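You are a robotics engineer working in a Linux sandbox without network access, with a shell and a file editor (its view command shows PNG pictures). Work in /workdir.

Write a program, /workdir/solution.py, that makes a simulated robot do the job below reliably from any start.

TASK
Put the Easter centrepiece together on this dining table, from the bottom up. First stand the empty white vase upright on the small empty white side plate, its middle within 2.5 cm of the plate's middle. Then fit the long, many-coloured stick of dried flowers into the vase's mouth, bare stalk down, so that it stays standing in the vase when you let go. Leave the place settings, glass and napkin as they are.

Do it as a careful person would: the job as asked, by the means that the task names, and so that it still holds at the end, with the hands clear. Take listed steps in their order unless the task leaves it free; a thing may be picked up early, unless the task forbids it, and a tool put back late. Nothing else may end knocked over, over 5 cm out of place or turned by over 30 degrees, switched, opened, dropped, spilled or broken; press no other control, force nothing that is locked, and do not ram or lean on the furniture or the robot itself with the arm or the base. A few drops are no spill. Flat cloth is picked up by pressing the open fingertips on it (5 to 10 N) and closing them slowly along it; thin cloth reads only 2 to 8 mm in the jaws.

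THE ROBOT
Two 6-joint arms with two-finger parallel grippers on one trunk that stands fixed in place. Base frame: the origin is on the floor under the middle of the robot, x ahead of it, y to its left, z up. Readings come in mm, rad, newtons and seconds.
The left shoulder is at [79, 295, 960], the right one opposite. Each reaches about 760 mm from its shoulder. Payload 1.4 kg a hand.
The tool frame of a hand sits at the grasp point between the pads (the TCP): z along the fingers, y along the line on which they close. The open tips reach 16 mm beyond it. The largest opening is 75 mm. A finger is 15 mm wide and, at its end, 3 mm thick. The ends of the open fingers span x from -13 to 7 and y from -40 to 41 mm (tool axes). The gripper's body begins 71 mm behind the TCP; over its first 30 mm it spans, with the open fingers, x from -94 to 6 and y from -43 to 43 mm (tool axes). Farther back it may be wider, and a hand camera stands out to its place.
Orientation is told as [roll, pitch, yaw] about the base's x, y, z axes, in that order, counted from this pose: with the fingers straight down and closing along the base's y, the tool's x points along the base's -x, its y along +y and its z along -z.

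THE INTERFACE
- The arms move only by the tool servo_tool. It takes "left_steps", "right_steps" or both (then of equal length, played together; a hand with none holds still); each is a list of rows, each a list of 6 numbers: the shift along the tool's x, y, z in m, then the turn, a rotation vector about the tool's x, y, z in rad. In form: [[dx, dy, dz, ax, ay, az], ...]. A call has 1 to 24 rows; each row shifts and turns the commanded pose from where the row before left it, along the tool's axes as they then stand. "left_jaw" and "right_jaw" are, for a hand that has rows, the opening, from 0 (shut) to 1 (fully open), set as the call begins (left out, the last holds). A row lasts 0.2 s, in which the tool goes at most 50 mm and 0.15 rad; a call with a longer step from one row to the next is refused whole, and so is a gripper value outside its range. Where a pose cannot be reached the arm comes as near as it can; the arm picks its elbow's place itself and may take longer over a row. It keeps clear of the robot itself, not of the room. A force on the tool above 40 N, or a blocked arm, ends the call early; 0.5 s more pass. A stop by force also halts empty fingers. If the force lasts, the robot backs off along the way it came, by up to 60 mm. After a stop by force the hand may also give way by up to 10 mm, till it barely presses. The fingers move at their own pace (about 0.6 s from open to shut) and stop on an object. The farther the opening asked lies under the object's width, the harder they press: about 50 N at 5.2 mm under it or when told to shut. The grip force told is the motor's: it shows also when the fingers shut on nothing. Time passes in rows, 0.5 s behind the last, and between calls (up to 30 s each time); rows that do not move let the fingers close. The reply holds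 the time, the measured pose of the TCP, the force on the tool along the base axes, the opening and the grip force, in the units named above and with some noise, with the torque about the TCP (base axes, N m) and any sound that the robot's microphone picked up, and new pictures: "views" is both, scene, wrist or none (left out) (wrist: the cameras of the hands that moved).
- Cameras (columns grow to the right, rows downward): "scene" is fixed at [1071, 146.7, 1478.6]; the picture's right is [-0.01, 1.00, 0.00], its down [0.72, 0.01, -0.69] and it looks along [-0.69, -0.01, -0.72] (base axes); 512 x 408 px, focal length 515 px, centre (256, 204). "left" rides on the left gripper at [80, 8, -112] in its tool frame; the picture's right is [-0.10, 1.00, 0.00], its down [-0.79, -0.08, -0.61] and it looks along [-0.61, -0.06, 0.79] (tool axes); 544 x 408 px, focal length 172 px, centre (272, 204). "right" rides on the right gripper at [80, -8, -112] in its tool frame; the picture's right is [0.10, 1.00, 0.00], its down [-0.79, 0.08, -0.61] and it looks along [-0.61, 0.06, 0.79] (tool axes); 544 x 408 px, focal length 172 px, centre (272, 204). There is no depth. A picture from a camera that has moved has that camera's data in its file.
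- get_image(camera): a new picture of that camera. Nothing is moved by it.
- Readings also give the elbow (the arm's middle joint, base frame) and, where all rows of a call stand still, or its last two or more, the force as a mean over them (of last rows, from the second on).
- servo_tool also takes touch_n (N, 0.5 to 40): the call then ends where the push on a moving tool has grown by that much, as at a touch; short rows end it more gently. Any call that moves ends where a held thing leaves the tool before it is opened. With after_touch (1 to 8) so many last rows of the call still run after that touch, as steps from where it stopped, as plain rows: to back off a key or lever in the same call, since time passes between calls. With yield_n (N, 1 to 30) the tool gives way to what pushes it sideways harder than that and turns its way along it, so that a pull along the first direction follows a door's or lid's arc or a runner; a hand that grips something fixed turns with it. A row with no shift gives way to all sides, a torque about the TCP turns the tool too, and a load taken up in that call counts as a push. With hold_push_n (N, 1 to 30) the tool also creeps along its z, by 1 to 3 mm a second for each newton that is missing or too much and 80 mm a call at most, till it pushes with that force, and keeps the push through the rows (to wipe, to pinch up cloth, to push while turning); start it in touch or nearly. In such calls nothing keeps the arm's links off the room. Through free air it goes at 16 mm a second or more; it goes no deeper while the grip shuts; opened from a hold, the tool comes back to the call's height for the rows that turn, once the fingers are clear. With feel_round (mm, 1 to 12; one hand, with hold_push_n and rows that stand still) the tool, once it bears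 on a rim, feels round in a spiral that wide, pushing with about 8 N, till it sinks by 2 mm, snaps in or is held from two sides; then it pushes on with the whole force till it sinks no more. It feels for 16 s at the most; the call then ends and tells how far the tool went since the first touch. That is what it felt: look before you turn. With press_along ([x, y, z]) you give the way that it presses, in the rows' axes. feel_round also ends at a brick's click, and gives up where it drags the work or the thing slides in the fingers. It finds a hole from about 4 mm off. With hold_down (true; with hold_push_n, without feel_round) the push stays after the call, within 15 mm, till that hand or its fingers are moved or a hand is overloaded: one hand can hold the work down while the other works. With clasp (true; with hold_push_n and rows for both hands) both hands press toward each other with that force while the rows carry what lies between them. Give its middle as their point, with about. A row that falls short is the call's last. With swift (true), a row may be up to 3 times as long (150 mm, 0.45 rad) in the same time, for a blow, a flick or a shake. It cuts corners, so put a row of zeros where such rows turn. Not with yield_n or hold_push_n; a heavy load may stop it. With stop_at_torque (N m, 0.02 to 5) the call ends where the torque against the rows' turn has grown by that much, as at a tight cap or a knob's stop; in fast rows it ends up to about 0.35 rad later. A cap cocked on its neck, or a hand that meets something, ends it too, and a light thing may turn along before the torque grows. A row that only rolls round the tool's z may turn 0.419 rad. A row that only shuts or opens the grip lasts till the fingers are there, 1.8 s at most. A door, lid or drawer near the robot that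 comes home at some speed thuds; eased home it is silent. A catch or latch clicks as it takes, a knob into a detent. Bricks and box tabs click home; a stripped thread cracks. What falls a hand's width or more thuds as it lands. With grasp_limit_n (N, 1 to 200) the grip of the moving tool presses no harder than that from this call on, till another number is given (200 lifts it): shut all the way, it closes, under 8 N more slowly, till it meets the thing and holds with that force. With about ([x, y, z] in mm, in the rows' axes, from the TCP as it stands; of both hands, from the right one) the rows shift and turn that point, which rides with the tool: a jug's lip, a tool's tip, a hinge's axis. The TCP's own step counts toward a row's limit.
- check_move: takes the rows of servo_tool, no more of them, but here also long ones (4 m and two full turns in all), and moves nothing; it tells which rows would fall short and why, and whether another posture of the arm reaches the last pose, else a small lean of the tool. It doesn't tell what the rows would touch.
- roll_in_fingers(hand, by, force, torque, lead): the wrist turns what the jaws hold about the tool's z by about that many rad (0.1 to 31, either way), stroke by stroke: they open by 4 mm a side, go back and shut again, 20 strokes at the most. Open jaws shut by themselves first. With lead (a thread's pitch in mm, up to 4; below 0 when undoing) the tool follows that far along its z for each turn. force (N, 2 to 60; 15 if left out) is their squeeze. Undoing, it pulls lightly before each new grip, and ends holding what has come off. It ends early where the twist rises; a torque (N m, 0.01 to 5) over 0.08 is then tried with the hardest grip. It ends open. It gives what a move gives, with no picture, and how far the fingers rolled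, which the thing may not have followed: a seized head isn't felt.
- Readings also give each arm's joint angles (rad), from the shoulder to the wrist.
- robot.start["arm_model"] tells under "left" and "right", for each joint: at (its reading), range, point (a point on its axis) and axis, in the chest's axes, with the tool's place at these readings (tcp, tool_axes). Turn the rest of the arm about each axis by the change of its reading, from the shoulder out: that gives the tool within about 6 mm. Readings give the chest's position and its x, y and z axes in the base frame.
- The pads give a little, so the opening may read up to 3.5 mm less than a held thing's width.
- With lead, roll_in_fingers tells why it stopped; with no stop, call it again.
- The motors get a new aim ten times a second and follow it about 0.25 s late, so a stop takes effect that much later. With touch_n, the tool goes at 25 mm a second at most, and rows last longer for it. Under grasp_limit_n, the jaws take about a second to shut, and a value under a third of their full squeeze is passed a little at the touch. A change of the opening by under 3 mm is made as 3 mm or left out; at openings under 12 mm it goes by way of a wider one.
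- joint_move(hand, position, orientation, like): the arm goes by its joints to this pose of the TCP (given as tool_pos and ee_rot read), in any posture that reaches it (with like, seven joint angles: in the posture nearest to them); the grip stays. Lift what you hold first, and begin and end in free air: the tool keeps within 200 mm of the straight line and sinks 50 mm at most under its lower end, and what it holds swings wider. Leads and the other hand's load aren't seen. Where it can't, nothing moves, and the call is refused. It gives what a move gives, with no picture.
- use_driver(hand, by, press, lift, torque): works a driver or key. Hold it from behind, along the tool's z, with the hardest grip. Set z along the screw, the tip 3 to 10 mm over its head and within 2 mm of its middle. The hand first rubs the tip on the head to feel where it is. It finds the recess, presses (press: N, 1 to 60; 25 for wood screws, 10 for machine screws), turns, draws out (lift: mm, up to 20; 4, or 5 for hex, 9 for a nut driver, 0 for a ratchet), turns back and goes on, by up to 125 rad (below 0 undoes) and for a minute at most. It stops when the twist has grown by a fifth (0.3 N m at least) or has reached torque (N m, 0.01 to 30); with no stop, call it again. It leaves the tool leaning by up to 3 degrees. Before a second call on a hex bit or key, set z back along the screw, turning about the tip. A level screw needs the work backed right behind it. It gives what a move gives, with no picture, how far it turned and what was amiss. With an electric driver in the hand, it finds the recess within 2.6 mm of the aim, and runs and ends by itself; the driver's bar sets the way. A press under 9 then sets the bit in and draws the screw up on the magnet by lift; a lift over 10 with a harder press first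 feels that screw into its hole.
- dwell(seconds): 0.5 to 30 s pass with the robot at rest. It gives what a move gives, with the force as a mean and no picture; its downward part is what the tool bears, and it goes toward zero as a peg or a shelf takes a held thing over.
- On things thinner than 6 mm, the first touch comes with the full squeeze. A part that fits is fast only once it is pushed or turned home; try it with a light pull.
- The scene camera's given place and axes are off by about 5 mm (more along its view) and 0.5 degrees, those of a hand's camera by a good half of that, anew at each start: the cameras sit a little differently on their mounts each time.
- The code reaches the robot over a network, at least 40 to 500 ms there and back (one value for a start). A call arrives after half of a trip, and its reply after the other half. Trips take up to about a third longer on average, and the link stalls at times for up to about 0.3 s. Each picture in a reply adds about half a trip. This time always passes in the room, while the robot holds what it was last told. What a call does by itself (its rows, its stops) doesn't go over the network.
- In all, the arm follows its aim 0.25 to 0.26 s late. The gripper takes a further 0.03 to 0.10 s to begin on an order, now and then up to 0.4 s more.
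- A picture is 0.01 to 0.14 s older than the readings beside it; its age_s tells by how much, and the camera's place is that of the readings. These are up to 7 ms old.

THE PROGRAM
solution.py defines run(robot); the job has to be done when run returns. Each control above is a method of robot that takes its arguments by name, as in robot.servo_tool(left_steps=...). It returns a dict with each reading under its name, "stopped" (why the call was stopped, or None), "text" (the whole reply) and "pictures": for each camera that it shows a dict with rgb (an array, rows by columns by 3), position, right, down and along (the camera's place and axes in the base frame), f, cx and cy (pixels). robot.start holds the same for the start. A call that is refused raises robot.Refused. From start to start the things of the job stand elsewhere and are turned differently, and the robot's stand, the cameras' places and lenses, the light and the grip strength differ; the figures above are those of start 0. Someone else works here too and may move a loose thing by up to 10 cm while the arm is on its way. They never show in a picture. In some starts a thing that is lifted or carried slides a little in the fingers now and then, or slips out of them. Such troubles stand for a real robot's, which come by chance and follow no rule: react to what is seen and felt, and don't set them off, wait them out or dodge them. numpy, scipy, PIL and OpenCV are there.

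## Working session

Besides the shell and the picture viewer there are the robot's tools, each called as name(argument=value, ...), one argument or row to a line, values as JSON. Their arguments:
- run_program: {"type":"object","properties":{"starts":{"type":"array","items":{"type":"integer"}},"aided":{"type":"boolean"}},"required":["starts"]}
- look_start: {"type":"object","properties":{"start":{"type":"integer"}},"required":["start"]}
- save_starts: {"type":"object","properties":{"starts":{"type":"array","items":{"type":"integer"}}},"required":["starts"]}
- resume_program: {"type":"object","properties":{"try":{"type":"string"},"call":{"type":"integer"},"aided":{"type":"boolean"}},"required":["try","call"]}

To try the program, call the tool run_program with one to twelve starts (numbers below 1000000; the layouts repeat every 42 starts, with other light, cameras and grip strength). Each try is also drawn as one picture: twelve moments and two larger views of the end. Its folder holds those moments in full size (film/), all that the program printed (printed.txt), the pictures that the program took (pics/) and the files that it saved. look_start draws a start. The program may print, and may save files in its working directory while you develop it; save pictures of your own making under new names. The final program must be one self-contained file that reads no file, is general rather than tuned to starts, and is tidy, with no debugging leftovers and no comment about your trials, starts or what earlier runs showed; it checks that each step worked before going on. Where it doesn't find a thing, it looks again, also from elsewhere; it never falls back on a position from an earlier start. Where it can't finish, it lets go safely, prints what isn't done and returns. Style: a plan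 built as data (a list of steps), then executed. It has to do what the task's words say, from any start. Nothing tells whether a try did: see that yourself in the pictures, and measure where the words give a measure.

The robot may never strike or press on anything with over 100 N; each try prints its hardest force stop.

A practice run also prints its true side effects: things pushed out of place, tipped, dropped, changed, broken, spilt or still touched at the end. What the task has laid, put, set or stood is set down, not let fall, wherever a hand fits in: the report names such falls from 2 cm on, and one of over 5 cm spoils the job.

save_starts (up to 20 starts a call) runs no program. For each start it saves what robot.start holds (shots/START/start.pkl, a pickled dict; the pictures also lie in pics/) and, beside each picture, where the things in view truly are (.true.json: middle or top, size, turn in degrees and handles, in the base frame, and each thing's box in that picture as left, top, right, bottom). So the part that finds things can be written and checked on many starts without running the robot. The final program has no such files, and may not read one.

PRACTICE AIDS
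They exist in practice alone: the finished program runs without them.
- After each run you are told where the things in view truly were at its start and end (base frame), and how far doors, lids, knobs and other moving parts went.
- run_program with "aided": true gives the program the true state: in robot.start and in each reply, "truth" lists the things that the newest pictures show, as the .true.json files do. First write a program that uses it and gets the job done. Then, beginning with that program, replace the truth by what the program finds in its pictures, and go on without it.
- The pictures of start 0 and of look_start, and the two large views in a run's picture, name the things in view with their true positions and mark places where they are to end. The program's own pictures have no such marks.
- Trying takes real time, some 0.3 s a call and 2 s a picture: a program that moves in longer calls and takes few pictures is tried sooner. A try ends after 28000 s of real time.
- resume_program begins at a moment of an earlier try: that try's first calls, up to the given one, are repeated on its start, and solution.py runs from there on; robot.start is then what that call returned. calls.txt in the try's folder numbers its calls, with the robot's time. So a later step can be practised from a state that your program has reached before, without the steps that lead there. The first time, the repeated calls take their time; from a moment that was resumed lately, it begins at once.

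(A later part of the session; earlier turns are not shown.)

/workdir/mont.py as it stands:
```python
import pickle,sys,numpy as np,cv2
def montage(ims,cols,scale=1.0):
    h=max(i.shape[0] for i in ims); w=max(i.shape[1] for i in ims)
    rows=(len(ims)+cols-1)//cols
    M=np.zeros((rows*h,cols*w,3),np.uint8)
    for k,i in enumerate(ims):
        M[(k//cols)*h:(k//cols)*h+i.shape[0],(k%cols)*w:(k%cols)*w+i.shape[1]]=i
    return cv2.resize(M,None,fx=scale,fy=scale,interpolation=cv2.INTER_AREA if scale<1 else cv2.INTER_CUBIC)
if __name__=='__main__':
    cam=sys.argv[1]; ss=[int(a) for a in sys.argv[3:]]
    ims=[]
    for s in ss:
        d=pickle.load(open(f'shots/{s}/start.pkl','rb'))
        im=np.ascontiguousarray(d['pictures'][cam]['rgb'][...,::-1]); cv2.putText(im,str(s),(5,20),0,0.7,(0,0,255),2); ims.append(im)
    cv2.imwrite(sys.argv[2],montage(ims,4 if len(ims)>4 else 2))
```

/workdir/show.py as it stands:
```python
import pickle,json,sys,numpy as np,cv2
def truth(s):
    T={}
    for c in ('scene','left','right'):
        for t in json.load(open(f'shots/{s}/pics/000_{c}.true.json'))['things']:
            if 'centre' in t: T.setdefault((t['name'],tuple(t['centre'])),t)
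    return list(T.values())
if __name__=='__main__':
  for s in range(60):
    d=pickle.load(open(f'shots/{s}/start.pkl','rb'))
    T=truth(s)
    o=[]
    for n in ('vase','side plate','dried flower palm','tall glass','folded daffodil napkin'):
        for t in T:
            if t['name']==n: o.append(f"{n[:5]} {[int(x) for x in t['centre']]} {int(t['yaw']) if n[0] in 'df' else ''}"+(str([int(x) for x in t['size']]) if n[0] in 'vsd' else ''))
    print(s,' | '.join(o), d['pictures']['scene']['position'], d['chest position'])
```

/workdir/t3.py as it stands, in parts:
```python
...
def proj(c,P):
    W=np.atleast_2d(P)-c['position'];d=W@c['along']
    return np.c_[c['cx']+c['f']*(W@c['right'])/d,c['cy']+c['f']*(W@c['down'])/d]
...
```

```bash
cd /workdir; cat > t6.py <<'E'
import pickle,cv2,numpy as np,json,glob
from mont import montage
def loadpic(base):
    c={k:np.array(v) for k,v in json.load(open(base+'.json')).items()};c['rgb']=cv2.imread(base+'.png')[...,::-1];return c
def bal(rgb):
    im=rgb.astype('f4');lum=im.mean(2);sat=np.ptp(im,axis=2)/(im.max(2)+1)
    m=(sat<0.3)&(im.max(2)<250);m&=lum>np.percentile(lum[m],70)
    w=np.median(im[m],0);return im*(200/w),w
if __name__=='__main__':
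  np.set_printoptions(precision=0,suppress=True,linewidth=170)
  from t3 import proj
  from show import truth
  A=[]
  for s in range(60):
    c=pickle.load(open(f'shots/{s}/start.pkl','rb'))['pictures']['scene'];im,w=bal(c['rgb']);im=cv2.GaussianBlur(im,(0,0),1.2)
    T={t['name']:t for t in truth(s)};t=T['dried flower palm'];C=np.array(t['centre']);a=np.radians(t['yaw']+180);u=np.array([np.cos(a),np.sin(a),0]);v=np.array([-u[1],u[0],0])
    P=[C+110*u-70*v-[0,0,15],np.array(T['side plate']['centre'])]+[C+k*u for k in (35,-16,-47,-77,-108,-145)]
    px=proj(c,np.array(P)).astype(int);A.append([im[np.clip(y,0,407),np.clip(x,0,511)] for x,y in px]+[w])
  A=np.array(A);hsv=cv2.cvtColor(A.astype('f4'),cv2.COLOR_RGB2HSV)
  for i,n in enumerate('runner plate purple magenta green straw purple2 tuft white'.split()):
    print(n,[np.percentile(hsv[:,i,k]*(100 if k==1 else 1),[3,15,50,85,97]) for k in range(3)])
E
python3 t6.py
```

```text
runner [array([154., 158., 164., 169., 172.]), array([35., 38., 40., 43., 45.]), array([56., 59., 64., 69., 78.])]
plate [array([ 79., 147., 199., 213., 224.]), array([0., 1., 1., 3., 4.]), array([201., 204., 212., 221., 230.])]
purple [array([257., 259., 264., 266., 271.]), array([36., 41., 45., 52., 58.]), array([ 57.,  67., 103., 141., 158.])]
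magenta [array([203., 341., 346., 348., 350.]), array([46., 62., 68., 73., 77.]), array([ 58.,  75., 100., 131., 145.])]
green [array([ 60.,  80.,  87.,  92., 166.]), array([46., 53., 60., 67., 70.]), array([35., 45., 61., 78., 92.])]
straw [array([38., 40., 42., 46., 78.]), array([23., 28., 34., 40., 50.]), array([ 57., 104., 129., 163., 177.])]
purple2 [array([ 35., 259., 264., 268., 276.]), array([18., 34., 42., 48., 52.]), array([ 65.,  79., 106., 145., 161.])]
tuft [array([ 36.,  39.,  42.,  47., 263.]), array([21., 36., 42., 49., 53.]), array([ 91., 121., 151., 184., 200.])]
white [array([ 19.,  24.,  34.,  40., 123.]), array([ 3.,  4.,  9., 13., 18.]), array([190., 206., 220., 232., 234.])]
```

```bash
mkdir -p /workdir/src; cd /workdir; cat > src/a_head.py <<'E'
"""Easter centrepiece: the vase goes on the side plate, then the flower stick into the vase.

Things are found by fitting their known shapes to the pictures. One hand works
while the other holds its camera on the plate as a second view. Lengths are in
mm and angles in rad, in the base frame unless a name says otherwise.
"""
import itertools
from collections import namedtuple

import cv2
import numpy as np
from scipy.spatial.transform import Rotation

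UP = np.array([0.0, 0.0, 1.0])

# ---------------------------------------------------------------- the things

TABLE = 760.0
SETTINGS_TOP = TABLE + 45
VASE_RADIUS, VASE_BORE, VASE_HEIGHT, VASE_FLOOR = 52.0, 46.5, 120.0, 6.0
VASE_WEIGHT = 2.8
PLATE_RADIUS, PLATE_HEIGHT, PLATE_WELL = 75.0, 16.0, 4.0
STICK_LENGTH, STICK_RADIUS, STICK_BALANCE = 358.0, 15.5, 205.0
# From the stalk's tip on: colour, start, end, radius.
STICK_BANDS = (("straw", 0, 113, 4.5), ("purple", 113, 179, 15), ("magenta", 179, 211, 15),
               ("leaf", 211, 241, 14.5), ("straw", 241, 271, 14), ("purple", 271, 304, 13),
               ("straw", 304, 350, 9))
# The napkin is a standing V; its x runs from the fold into the V, where the glass stands.
NAPKIN_HEIGHT, NAPKIN_WING = 155.0, (73.0, 98.0)
GLASS_OFFSET, GLASS_RADIUS, GLASS_HEIGHT = 75.0, 33.0, 135.0

Vase = namedtuple("Vase", "foot axis")
Stick = namedtuple("Stick", "tip along")
Napkin = namedtuple("Napkin", "fold heading")


class Setback(Exception):
    """A step did not go as planned; the job looks again and starts it anew."""


# ------------------------------------------------------------------ geometry

def unit(v):
    return v / np.maximum(np.linalg.norm(v, axis=-1, keepdims=True), 1e-9)


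def length(v):
    return np.linalg.norm(v, axis=-1)


def dot(a, b):
    return (a * b).sum(-1, keepdims=True)


def vector(x, y, z):
    return np.stack(np.broadcast_arrays(x, y, z), -1).astype(float)


def heading(angle):
    return vector(np.cos(angle), np.sin(angle), 0)


def bearing(v):
    return np.arctan2(v[..., 1], v[..., 0])


def turn(axis, angle):
    """Rotation matrices about the x (0), y (1) or z (2) axis."""
    angle = np.asarray(angle, float)
    i, j = (axis + 1) % 3, (axis + 2) % 3
    m = np.zeros(angle.shape + (3, 3))
    m[..., axis, axis] = 1
    m[..., i, i] = m[..., j, j] = np.cos(angle)
    m[..., j, i], m[..., i, j] = np.sin(angle), -np.sin(angle)
    return m


def spin(rotvec):
    return Rotation.from_rotvec(rotvec).as_matrix()


def rotvec_of(matrix):
    return Rotation.from_matrix(matrix).as_rotvec()


def swing(a, b):
    """The shortest rotation that takes direction a to direction b."""
    axis = np.cross(a, b)
    return spin(unit(axis) * np.arctan2(length(axis), a @ b))


def apply(matrix, v):
    return (matrix @ v[..., None])[..., 0]


def grid(*axes):
    """Every combination of the given values, one flat array for each axis."""
    return [a.ravel() for a in np.meshgrid(*axes, indexing="ij")]


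def degrees(start, stop, step):
    return np.radians(np.arange(start, stop + 1e-6, step))


def maximise(score, centre, spread, rounds=6, samples=200):
    """Cross-entropy search; score(points, progress) rates many points at once."""
    rng = np.random.default_rng(0)
    best = centre = np.array(centre, float)
    factor = np.diag(np.array(spread, float))
    floor = 1e-4 * factor @ factor + 1e-12 * np.eye(len(centre))
    for k in range(rounds):
        points = centre + rng.standard_normal((samples, len(centre))) @ factor.T
        points[0], points[1] = centre, best
        values = score(points, k / (rounds - 1))
        elite = points[np.argsort(-values)[:samples // 8]]
        best, offsets, centre = elite[0], elite - centre, elite.mean(0)
        factor = np.linalg.cholesky(0.8 * offsets.T @ offsets / len(elite) + 0.2 * factor @ factor.T + floor)
    return best, float(values.max())

E
cat > src/b_vision.py <<'E'

# -------------------------------------------------------------------- vision

EDGE_BINS = 12
UNSEEN = 0.25
# Colour name: hue range in degrees, least saturation, least brightness.
COLOURS = {"runner": (135, 195, 0.18, 10), "purple": (240, 300, 0.2, 25), "magenta": (320, 358, 0.42, 25),
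           "leaf": (65, 120, 0.35, 15), "straw": (26, 56, 0.24, 55), "daffodil": (25, 56, 0.62, 45)}
HAND_CAMERA_ERROR = np.array([0.06, 0.06, 0.06, 6.0, 6.0, 6.0])


def ramp(x, low, high):
    return np.clip((x - low) / (high - low), 0, 1)


class View:
    """A picture as colour maps and directed edges, with the camera that took it."""

    def __init__(self, shot, pivot=None):
        self.position = np.array(shot["position"], float)
        self.axes = np.array([shot["right"], shot["down"], shot["along"]], float)
        self.focal, self.centre = float(shot["f"]), np.array([shot["cx"], shot["cy"]], float) - 0.5
        self.pivot = self.position if pivot is None else pivot
        image = self.white_balanced(np.asarray(shot["rgb"], np.float32)[..., :3])
        self.height, self.width = image.shape[:2]
        hue, saturation, value = cv2.split(cv2.cvtColor(cv2.GaussianBlur(image, (0, 0), 0.8), cv2.COLOR_RGB2HSV))
        self.maps = {name: ramp(hue, low - 5, low + 5) * ramp(hue, high + 5, high - 5)
                     * ramp(saturation, least - 0.05, least + 0.05) * ramp(value, 0.8 * dim, 1.2 * dim)
                     for name, (low, high, least, dim) in COLOURS.items()}
        self.maps["pale"] = ramp(saturation, 0.28, 0.18) * ramp(value, 55, 80)
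        robot = (value < 55) & (saturation * value < 9)
        self.hidden = cv2.dilate(cv2.morphologyEx(robot.astype(np.uint8), cv2.MORPH_OPEN, np.ones((7, 7))),
                                 np.ones((5, 5))) > 0
        self.edges = self.edge_distances(image.mean(2))
        self.blurred = {}

    @staticmethod
    def white_balanced(image):
        brightness, top = image.mean(2), image.max(2)
        greyish = (np.ptp(image, axis=2) < 0.3 * top) & (top < 250) & (top > 5)
        if greyish.sum() < 100:
            return image
        white = np.median(image[greyish & (brightness >= np.percentile(brightness[greyish], 70))], axis=0)
        return image * (200 / white)

    def edge_distances(self, grey):
        """For each way that an edge can brighten: the distance to the nearest such edge of something pale."""
        smooth = cv2.GaussianBlur(grey, (0, 0), 0.9)
        dx, dy = (cv2.Sobel(smooth, cv2.CV_32F, *order) for order in ((1, 0), (0, 1)))
        edges = cv2.Canny((4 * dx).astype(np.int16), (4 * dy).astype(np.int16), 60, 130, L2gradient=True) > 0
        edges &= (cv2.dilate(self.maps["pale"], np.ones((5, 5))) > 0.5) & ~self.hidden
        way = np.arctan2(dy, dx)
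        return np.array([cv2.distanceTransform((~(edges & (np.cos(way - a) > 0.9))).astype(np.uint8), cv2.DIST_L2, 5)
                         for a in np.arange(EDGE_BINS) * 2 * np.pi / EDGE_BINS])

    def eye(self, error=None):
        """The camera's place and axes, for each given error (turn about the pivot, shift)."""
        if error is None:
            return self.position[None], self.axes[None]
        rotation = spin(error[:, :3])
        return (self.pivot + rotation @ (self.position - self.pivot) + error[:, 3:],
                self.axes @ rotation.transpose(0, 2, 1))

    def correct(self, error):
        (self.position,), (self.axes,) = self.eye(error[None])

    def project(self, eye, points):
        local = (points - eye[0][:, None]) @ eye[1].transpose(0, 2, 1)
        return self.centre + self.focal * local[..., :2] / np.maximum(local[..., 2:], 1e-3)

    def on_level(self, pixels, z):
        """Where the rays through these pixels meet a level plane."""
        rays = np.c_[(pixels - self.centre) / self.focal, np.ones(len(pixels))] @ self.axes
        return self.position + rays * ((z - self.position[2]) / np.minimum(rays[:, 2:], -1e-3))

    def indices(self, pixels):
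        column = np.clip(pixels[..., 0] + 0.5, 0, self.width - 1).astype(np.intp)
        row = np.clip(pixels[..., 1] + 0.5, 0, self.height - 1).astype(np.intp)
        return row, column, (column > 0) & (column < self.width - 1) & (row > 0) & (row < self.height - 1)

    def colour(self, name, pixels, blur):
        blur = max(0.5, round(2 * blur) / 2)
        if (name, blur) not in self.blurred:
            self.blurred[name, blur] = cv2.GaussianBlur(self.maps[name], (0, 0), blur)
        flat = np.clip(pixels, -50, 5000).reshape(len(pixels), -1, 2).astype(np.float32)
        return cv2.remap(self.blurred[name, blur], flat, None, cv2.INTER_LINEAR).reshape(pixels.shape[:-1])

    def trace(self, eye, line, blur, darker=0.0):
        """How well each piece of a line lies on an edge that is brighter on its left."""
        pixels = self.project(eye, line)
        step = np.diff(pixels, axis=1)
        row, column, inside = self.indices(pixels[:, 1:] - step / 2)
        way = np.rint(np.arctan2(-step[..., 0], step[..., 1]) * (EDGE_BINS / 2 / np.pi)).astype(np.intp)
        fit = 1 / (1 + (self.edges[way % EDGE_BINS, row, column] / blur) ** 2)
        if darker:
            other = self.edges[(way + EDGE_BINS // 2) % EDGE_BINS, row, column]
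            fit = np.maximum(fit, darker / (1 + (other / blur) ** 2))
        return np.where(inside & ~self.hidden[row, column], fit, UNSEEN)


def circle(centre, front, side, radius, angles):
    return centre[:, None] + radius * (np.cos(angles)[..., None] * front[:, None]
                                       + np.sin(angles)[..., None] * side[:, None])


def vase_fit(view, eye, vase, blur):
    """Rates upright or leaning vases by the two edges of the rim, the outline and the pale body."""
    foot, axis = np.broadcast_arrays(*vase, eye[0])[:2]
    to_eye = eye[0] - foot
    level = to_eye - axis * dot(to_eye, axis)
    front = unit(level)
    side = np.cross(axis, front)
    mouth, whole = foot + VASE_HEIGHT * axis, np.linspace(0, 2 * np.pi, 29)
    half = np.arccos(np.clip(VASE_RADIUS / np.maximum(length(level), 1), 0, 1))[:, None]
    flanks = circle(foot, front, side, VASE_RADIUS, half * np.array([-1, 1]))
    rise = np.linspace(10, VASE_HEIGHT - 3, 10)[:, None] * axis[:, None]
    base = circle(foot + 4 * axis, front, side, VASE_RADIUS - 1.5, 0.9 * half * np.linspace(-1, 1, 13))
    edges = np.concatenate([
        view.trace(eye, circle(mouth, front, side, VASE_RADIUS, whole), blur, 0.6),
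        view.trace(eye, circle(mouth, front, side, VASE_BORE, -whole), blur),
        view.trace(eye, flanks[:, :1] + rise[:, ::-1], blur, 0.7),
        view.trace(eye, flanks[:, 1:] + rise, blur, 0.7),
        view.trace(eye, base, blur, 0.7)], axis=1)
    body = np.concatenate([circle(foot + z * axis, front, side, VASE_RADIUS, 0.6 * half * np.linspace(-1, 1, 4))
                           for z in (20, 60, 100)], axis=1)
    return edges.mean(1) - 0.5 * view.colour("runner", view.project(eye, body), 1).mean(1)


def plate_fit(view, eye, centre, blur):
    """Rates side plates by their outline and their plain pale face."""
    centre = np.broadcast_arrays(centre, eye[0])[0] + PLATE_HEIGHT * UP
    front, side, whole = np.eye(3)[:1], np.eye(3)[1:2], np.linspace(0, 2 * np.pi, 49)
    outline = view.trace(eye, circle(centre, front, side, PLATE_RADIUS, whole), blur + 0.5)
    face, around = (view.project(eye, circle(centre, front, side, PLATE_RADIUS + gap, whole[::3])) for gap in (-12, 8))
    return (0.8 * outline.mean(1) - 0.5 * view.colour("runner", face, 1).mean(1)
            + 0.2 * view.colour("runner", around, 1).mean(1))


def stick_fit(view, eye, stick, blur):
    """Rates sticks by each band's colour on them against that colour beside them."""
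    tip, along = np.broadcast_arrays(*stick, eye[0])[:2]
    to_eye = eye[0] - tip
    front = unit(to_eye - along * dot(to_eye, along))
    side = np.cross(along, front)
    total = weights = 0
    for name, start, end, radius in STICK_BANDS:
        count = int((end - start) / 7)
        places = start + (np.arange(count) + 0.5) * (end - start) / count
        across = np.array([[0.65, -0.75], [1, 0], [0.65, 0.75], [0, -1 - 5 / radius], [0, 1 + 5 / radius]]) * radius
        section = across[:, :1] * front[:, None] + across[:, 1:] * side[:, None]
        points = (tip[:, None] + places[:, None] * along[:, None])[:, :, None] + section[:, None]
        seen = view.colour(name, view.project(eye, points.reshape(len(tip), -1, 3)), blur).reshape(len(tip), count, 5)
        weight = 0.6 if name == "straw" else 1.0
        total = total + weight * (seen[..., :3].mean(2) - seen[..., 3:].mean(2)).sum(1)
        weights += weight * count
    return total / weights


def napkin_fit(view, eye, napkin, blur):
    """Rates standing napkins by the daffodils on their wings and the runner around their feet."""
    fold, inward = napkin.fold[:, None], heading(napkin.heading)[:, None]
    across = np.cross(UP, inward)
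    wings = [NAPKIN_WING[0] * inward + sign * NAPKIN_WING[1] * across for sign in (-1, 1)]

    def mean(name, places):
        out, up = np.array(places).T[..., None]
        points = np.concatenate([fold + out * wing + up * NAPKIN_HEIGHT * UP for wing in wings], axis=1)
        return view.colour(name, view.project(eye, points), blur).mean(1)

    printed = [(a, b) for a in (0.2, 0.3, 0.4, 0.5, 0.6) for b in (0.12, 0.22, 0.32, 0.42, 0.52) if a + b < 0.86]
    border = [(a, b) for a in np.linspace(0.04, 0.85, 8) for b in (0.04, 0.92 - a)] + [(0.04, b) for b in (0.3, 0.6)]
    outside = [(a, b) for a in np.linspace(0, 1, 8) for b in (-0.07, 1.08 - a)]
    return (mean("daffodil", printed) - mean("daffodil", outside)
            - 0.7 * mean("runner", border) + 0.5 * mean("runner", outside))


def blur_at(progress, coarse):
    return coarse ** (1 - progress)


def best_of(rate, seeds, spread, coarse=3.0, keep=3, apart=30.0):
    """Refines the most promising seeds that lie apart; gives (parameters, rating) pairs, best first."""
    values = np.concatenate([rate(seeds[k:k + 2000], coarse) for k in range(0, len(seeds), 2000)])
    found = []
    for _ in range(keep):
        seed = seeds[values.argmax()]
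        found.append(maximise(lambda x, progress: rate(x, blur_at(progress, coarse)), seed, spread,
                              rounds=4 + len(spread)))
        values = np.where(length(seeds[:, :2] - seed[:2]) < apart, -np.inf, values)
        if not np.isfinite(values.max()):
            break
    return sorted(found, key=lambda f: -f[1])


def jointly(fit, views, thing, blur):
    return np.mean([fit(view, view.eye(), thing, blur) for view in views], axis=0)


def spots(centre, reach, step):
    offsets = np.arange(-reach, reach + 1, step)
    points = np.stack(grid(offsets, offsets), -1)
    return centre[:2] + points[length(points) <= reach]


def tinted_pixels(view, name, count):
    pixels = np.argwhere(view.maps[name] > 0.6)[:, ::-1]
    return pixels[np.linspace(0, len(pixels) - 1, min(count, len(pixels))).astype(int)].astype(float)


def locate_vase(views, centre, reach, level=TABLE):
    def vase(x):
        return Vase(vector(x[..., 0], x[..., 1], level), UP)
    x, rating = best_of(lambda x, blur: jointly(vase_fit, views, vase(x), blur),
                        spots(centre, reach, 6 if reach > 50 else 3), [4, 4])[0]
    return vase(x), rating


def locate_plate(views, centre, reach):
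    def plate(x):
        return vector(x[..., 0], x[..., 1], TABLE)
    x, rating = best_of(lambda x, blur: jointly(plate_fit, views, plate(x), blur), spots(centre, reach, 7), [4, 4])[0]
    return plate(x), rating


def lying_stick(x):
    """From the place of its point of balance and its heading."""
    along = heading(x[..., 2])
    return Stick(vector(x[..., 0], x[..., 1], TABLE + STICK_RADIUS) - STICK_BALANCE * along, along)


def lying_seeds(view):
    seeds = [np.zeros((1, 3))]
    for name, start, end, _ in STICK_BANDS[1:4]:
        places = view.on_level(tinted_pixels(view, name, 25), TABLE + 1.5 * STICK_RADIUS)
        index, angle = grid(np.arange(len(places)), degrees(0, 354, 6))
        seeds.append(np.c_[(places[index] + (STICK_BALANCE - (start + end) / 2) * heading(angle))[:, :2], angle])
    return np.concatenate(seeds)


def locate_lying_stick(views):
    x, rating = best_of(lambda x, blur: jointly(stick_fit, views, lying_stick(x), blur),
                        np.concatenate([lying_seeds(view) for view in views]), [6, 6, 0.05], keep=2, apart=15)[0]
    return lying_stick(x), rating


def locate_napkins(view, centre, reach):
    def napkin(x):
        return Napkin(vector(x[..., 0], x[..., 1], TABLE), x[..., 2])
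    places = view.on_level(tinted_pixels(view, "daffodil", 150), TABLE + 50)
    places = places[length(places[:, :2] - centre[:2]) < reach]
    if not len(places):
        return []
    index, angle, sign = grid(np.arange(len(places)), degrees(0, 345, 15), [-1, 1])
    wing = NAPKIN_WING[0] * heading(angle) + (sign * NAPKIN_WING[1])[:, None] * heading(angle + np.pi / 2)
    seeds = np.c_[(places[index] - 0.35 * wing)[:, :2], angle]
    found = best_of(lambda x, blur: napkin_fit(view, view.eye(), napkin(x), blur + 0.5), seeds, [10, 10, 0.15],
                    keep=6, apart=40)
    return [(napkin(x), rating) for x, rating in found]

E
cat > build.sh <<'E'
#!/bin/sh
cd /workdir; cat src/[a-z]_*.py > lib.py
E
chmod +x build.sh; ./build.sh; cat > t7.py <<'E'
import pickle,time,sys
from lib import *
from show import truth
np.set_printoptions(precision=0,suppress=True,linewidth=170)
C=np.array([550,80,760.])
for s in range(int(sys.argv[1]),int(sys.argv[2])):
    d=pickle.load(open(f'shots/{s}/start.pkl','rb'));T={t['name']:t for t in reversed(truth(s))}
    t0=time.time();v=View(d['pictures']['scene'])
    va,r1=locate_vase([v],C,420);pl,r2=locate_plate([v],C,420);st,r3=locate_lying_stick([v]);N=locate_napkins(v,C,500)
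    t=T['dried flower palm'];a=np.radians(t['yaw']);c=np.array(t['centre']);u=-heading(a);fold=c-14*u+26*np.cross(UP,u)
    ns=[(n,r) for n,r in N if length(n.fold[:2]-fold[:2])<150]
    o=f"{s} V{(va.foot-T['vase']['centre'])[:2]} {r1:.2f} P{(pl-T['side plate']['centre'])[:2]} {r2:.2f} S{(st.tip+179*st.along-c)[:2]} {np.degrees((bearing(st.along)-a+np.pi)%(2*np.pi)-np.pi):.1f} {r3:.2f}"
    if ns: n,r=ns[0];o+=f" N{(n.fold-fold)[:2]} {np.degrees((n.heading-bearing(u)-np.pi/2+np.pi)%(2*np.pi)-np.pi):.0f} {r:.2f}"
    print(o,[round(r,2) for n,r in N if length(n.fold[:2]-fold[:2])>=150][:1],f"{time.time()-t0:.1f}s",flush=True)
E
export OMP_NUM_THREADS=1; python3 t7.py 0 30 > /tmp/o1 & python3 t7.py 30 60 > /tmp/o2; wait; cat /tmp/o1 /tmp/o2
```

```text
0 V[-14.   4.] 0.62 P[-13.   1.] 0.70 S[-17.  -0.] 0.1 0.78 N[-26.  16.] -7 0.44 [] 0.6s
1 V[ 1. -2.] 0.63 P[ 4. -1.] 0.88 S[ 1. -2.] 0.0 0.80 N[-4.  0.] 2 0.73 [] 0.6s
2 V[ 2. -2.] 0.63 P[ 5. -3.] 0.89 S[ 2. -1.] 0.1 0.76 N[2. 1.] 1 0.68 [0.55] 0.5s
3 V[-2.  2.] 0.68 P[ 1. -0.] 0.82 S[-3. -1.] 0.2 0.80 N[-1. -0.] 2 0.58 [0.42] 0.5s
4 V[ 9. 14.] 0.73 P[6. 5.] 0.72 S[2. 6.] 0.4 0.78 N[-21.  -1.] 3 0.39 [0.47] 0.5s
5 V[-1.  3.] 0.69 P[ 2. -1.] 0.81 S[-1.  1.] 0.7 0.72 N[0. 0.] 2 0.64 [0.39] 0.5s
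6 V[ 5. -8.] 0.69 P[ 9. -7.] 0.79 S[  8. -10.] 0.5 0.72 N[17. -4.] 4 0.53 [] 0.5s
7 V[-4.  6.] 0.70 P[-3.  4.] 0.84 S[-7.  2.] 0.5 0.87 N[-6.  4.] 2 0.43 [0.51] 0.5s
8 V[-10.  10.] 0.61 P[-9.  4.] 0.65 S[-14.   5.] 0.1 0.78 N[-12.   6.] 4 0.44 [] 0.5s
9 V[ 2. 10.] 0.70 P[ 5. 15.] 0.90 S[ 4. 14.] -0.2 0.73 N[ 5. 21.] 2 0.50 [0.2] 0.5s
10 V[ 4. -9.] 0.72 P[ 4. -9.] 0.89 S[ 2. -9.] -0.0 0.83 N[ 3. -8.] 1 0.68 [0.5] 0.6s
11 V[-9. -8.] 0.63 P[-7. -4.] 0.92 S[-10.  -5.] -0.4 0.78 N[-8. -3.] 2 0.74 [0.54] 0.6s
12 V[-1.  1.] 0.65 P[2. 5.] 0.86 S[-0.  4.] 0.0 0.81 N[0. 4.] 1 0.67 [0.42] 0.6s
13 V[-3.  4.] 0.70 P[-3. -1.] 0.79 S[-7. -1.] 0.3 0.82 N[-5. -0.] 2 0.66 [0.5] 0.6s
14 V[ 1. -6.] 0.70 P[-1. -6.] 0.77 S[-5. -6.] -0.2 0.82 N[-2. -6.] 1 0.66 [0.5] 0.6s
15 V[-3.  3.] 0.66 P[-2.  4.] 0.83 S[-4.  4.] -0.3 0.74 N[-3. 20.] -2 0.48 [] 0.6s
16 V[12.  1.] 0.73 P[10. -1.] 0.79 S[ 7. -3.] -0.3 0.86 N[ 9. -1.] 1 0.37 [0.5] 0.6s
17 V[-0.  9.] 0.61 P[4. 6.] 0.84 S[0. 6.] 0.6 0.82 N[-2.  6.] 1 0.72 [] 0.6s
18 V[-2. -7.] 0.71 P[ 1. -6.] 0.90 S[-1. -8.] 0.2 0.82 N[ 2. -6.] 2 0.45 [0.43] 0.6s
19 V[9. 4.] 0.69 P[ 9. -4.] 0.68 S[ 3. -4.] 0.2 0.83 N[ 6. -1.] 1 0.61 [0.5] 0.6s
20 V[3. 3.] 0.67 P[3. 3.] 0.90 S[1. 2.] -0.3 0.73 N[0. 4.] 1 0.65 [0.47] 0.6s
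21 V[-7. 12.] 0.65 P[-5.  2.] 0.69 S[-11.   4.] 0.1 0.82 N[-9.  6.] 2 0.63 [] 0.6s
22 V[  3. -10.] 0.67 P[  3. -13.] 0.84 S[  0. -12.] 0.0 0.76 N[ 1. -9.] 1 0.72 [0.38] 0.6s
23 V[ 1. -1.] 0.63 P[ 3. -5.] 0.82 S[-1. -6.] 0.6 0.85 N[-0. -5.] 2 0.71 [] 0.6s
24 V[ 7. -7.] 0.57 P[10. -6.] 0.93 S[ 8. -6.] 0.2 0.74 N[ 8. -5.] 1 0.68 [0.48] 0.6s
25 V[ -2. -10.] 0.68 P[-1. -8.] 0.89 S[-4. -9.] -0.1 0.78 N[-2. -6.] 2 0.80 [0.34] 0.6s
26 V[4. 1.] 0.67 P[4. 0.] 0.91 S[ 2. -0.] 0.0 0.77 N[ 4. -0.] 0 0.51 [0.48] 0.6s
27 V[4. 4.] 0.60 P[5. 3.] 0.83 S[3. 3.] 0.0 0.78 N[3. 5.] 1 0.43 [] 0.6s
28 V[-1. -8.] 0.65 P[-2. -7.] 0.87 S[-3. -7.] -0.4 0.81 N[-1. -7.] 1 0.64 [0.5] 0.6s
29 V[5. 9.] 0.64 P[7. 4.] 0.73 S[2. 6.] -0.1 0.85 N[5. 5.] 1 0.64 [] 0.6s
30 V[-4.  0.] 0.66 P[-1. -3.] 0.89 S[-4. -4.] 0.4 0.75 N[-3. -1.] 2 0.76 [0.51] 0.6s
31 V[2. 9.] 0.69 P[5. 9.] 0.84 S[-0. 10.] -0.4 0.69 N[ 2. 10.] 1 0.70 [0.5] 0.6s
32 V[11. -6.] 0.66 P[12. -6.] 0.82 S[11. -5.] 0.1 0.71 N[31. 39.] 15 0.39 [0.17] 0.5s
33 V[1. 5.] 0.68 P[ 2. 10.] 0.86 S[3. 7.] -0.0 0.64 N[-46. -22.] -30 0.28 [0.19] 0.5s
34 V[-15.   1.] 0.64 P[-14. -10.] 0.62 S[-24.  -6.] 0.5 0.72 N[-27.  -0.] 1 0.70 [] 0.5s
35 V[-15.  13.] 0.60 P[-12.  13.] 0.83 S[-16.  14.] 0.3 0.87 N[-15.  13.] 1 0.67 [] 0.5s
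36 V[ 2. -1.] 0.57 P[ 1. -0.] 0.87 S[-2. -2.] 0.3 0.55 N[ 1. -1.] 2 0.54 [0.45] 0.5s
37 V[-2.  8.] 0.67 P[1. 3.] 0.89 S[-2.  3.] 0.7 0.80 N[0. 6.] 2 0.69 [0.48] 0.5s
38 V[0. 0.] 0.60 P[ 3. -2.] 0.84 S[-1. -4.] 0.3 0.84 N[-1. -3.] 2 0.74 [] 0.5s
39 V[ 9. -6.] 0.71 P[ 7. -4.] 0.87 S[ 5. -6.] -0.4 0.81 N[ 0. -2.] 5 0.61 [0.55] 0.5s
40 V[ 3. -5.] 0.73 P[ 3. -4.] 0.89 S[ 2. -6.] -0.0 0.82 N[ 4. -6.] 1 0.62 [0.56] 0.5s
41 V[11. 10.] 0.66 P[8. 5.] 0.78 S[6. 3.] 0.2 0.88 N[7. 7.] 2 0.47 [0.6] 0.6s
42 V[-4. -8.] 0.58 P[-4. -2.] 0.87 S[-7. -3.] -0.4 0.78 N[-4.  3.] 2 0.64 [0.44] 0.6s
43 V[-1.  6.] 0.66 P[-1.  2.] 0.81 S[-3.  3.] 0.1 0.77 N[-2.  3.] 2 0.58 [0.52] 0.6s
44 V[ -4. -12.] 0.65 P[-3. -7.] 0.92 S[-5. -7.] -0.4 0.82 N[-2. -4.] 2 0.64 [0.52] 0.6s
45 V[-9. -3.] 0.73 P[-8. -7.] 0.80 S[-11.  -7.] 0.4 0.81 N[-10.  -6.] 2 0.62 [0.47] 0.5s
46 V[ 9. -2.] 0.65 P[12. -0.] 0.86 S[12. -1.] 0.2 0.69 N[10.  3.] 1 0.39 [] 0.5s
47 V[-5.  6.] 0.65 P[-6.  5.] 0.82 S[-10.   4.] 0.4 0.83 N[-30.   3.] 6 0.45 [0.49] 0.5s
48 V[3. 3.] 0.64 P[10.  3.] 0.87 S[9. 2.] 0.2 0.71 N[11.  9.] -0 0.56 [] 0.5s
49 V[-12.  -8.] 0.69 P[-13.  -6.] 0.84 S[-15.  -7.] -0.3 0.86 N[-15.  -6.] 0 0.48 [0.48] 0.5s
50 V[-11. -15.] 0.55 P[-8. -7.] 0.91 S[-10.  -9.] -0.4 0.82 N[-8. -5.] 2 0.60 [0.51] 0.5s
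51 V[ 6. -7.] 0.72 P[ 8. -6.] 0.88 S[ 5. -7.] 0.1 0.81 N[ 7. -8.] 2 0.64 [0.4] 0.6s
52 V[ 2. -3.] 0.73 P[ 2. -6.] 0.82 S[-2. -8.] 0.2 0.84 N[-10.   0.] 10 0.52 [0.52] 0.6s
53 V[ -7. -15.] 0.55 P[ -6. -15.] 0.89 S[ -7. -16.] 0.0 0.72 N[-11.  -8.] -2 0.45 [0.19] 0.6s
54 V[ 4. -1.] 0.67 P[ 4. -1.] 0.76 S[ 1. -2.] -0.4 0.81 N[ 2. -1.] 2 0.70 [] 0.6s
55 V[10.  7.] 0.67 P[8. 5.] 0.84 S[7. 4.] -0.4 0.86 N[9. 5.] 1 0.62 [0.38] 0.6s
56 V[ 1. -1.] 0.60 P[ 2. -4.] 0.81 S[-2. -3.] 0.4 0.75 N[-4.  0.] 1 0.78 [0.52] 0.5s
57 V[-1. 18.] 0.59 P[1. 8.] 0.72 S[-4. 10.] 0.6 0.85 N[-4. 11.] 1 0.72 [] 0.6s
58 V[-2. -2.] 0.61 P[-2. -3.] 0.83 S[-6. -1.] -0.3 0.71 N[-4. -2.] 2 0.69 [0.49] 0.6s
59 V[-1.  3.] 0.70 P[-2.  1.] 0.82 S[-5.  0.] 0.1 0.79 N[-3.  2.] 2 0.56 [0.47] 0.6s
```

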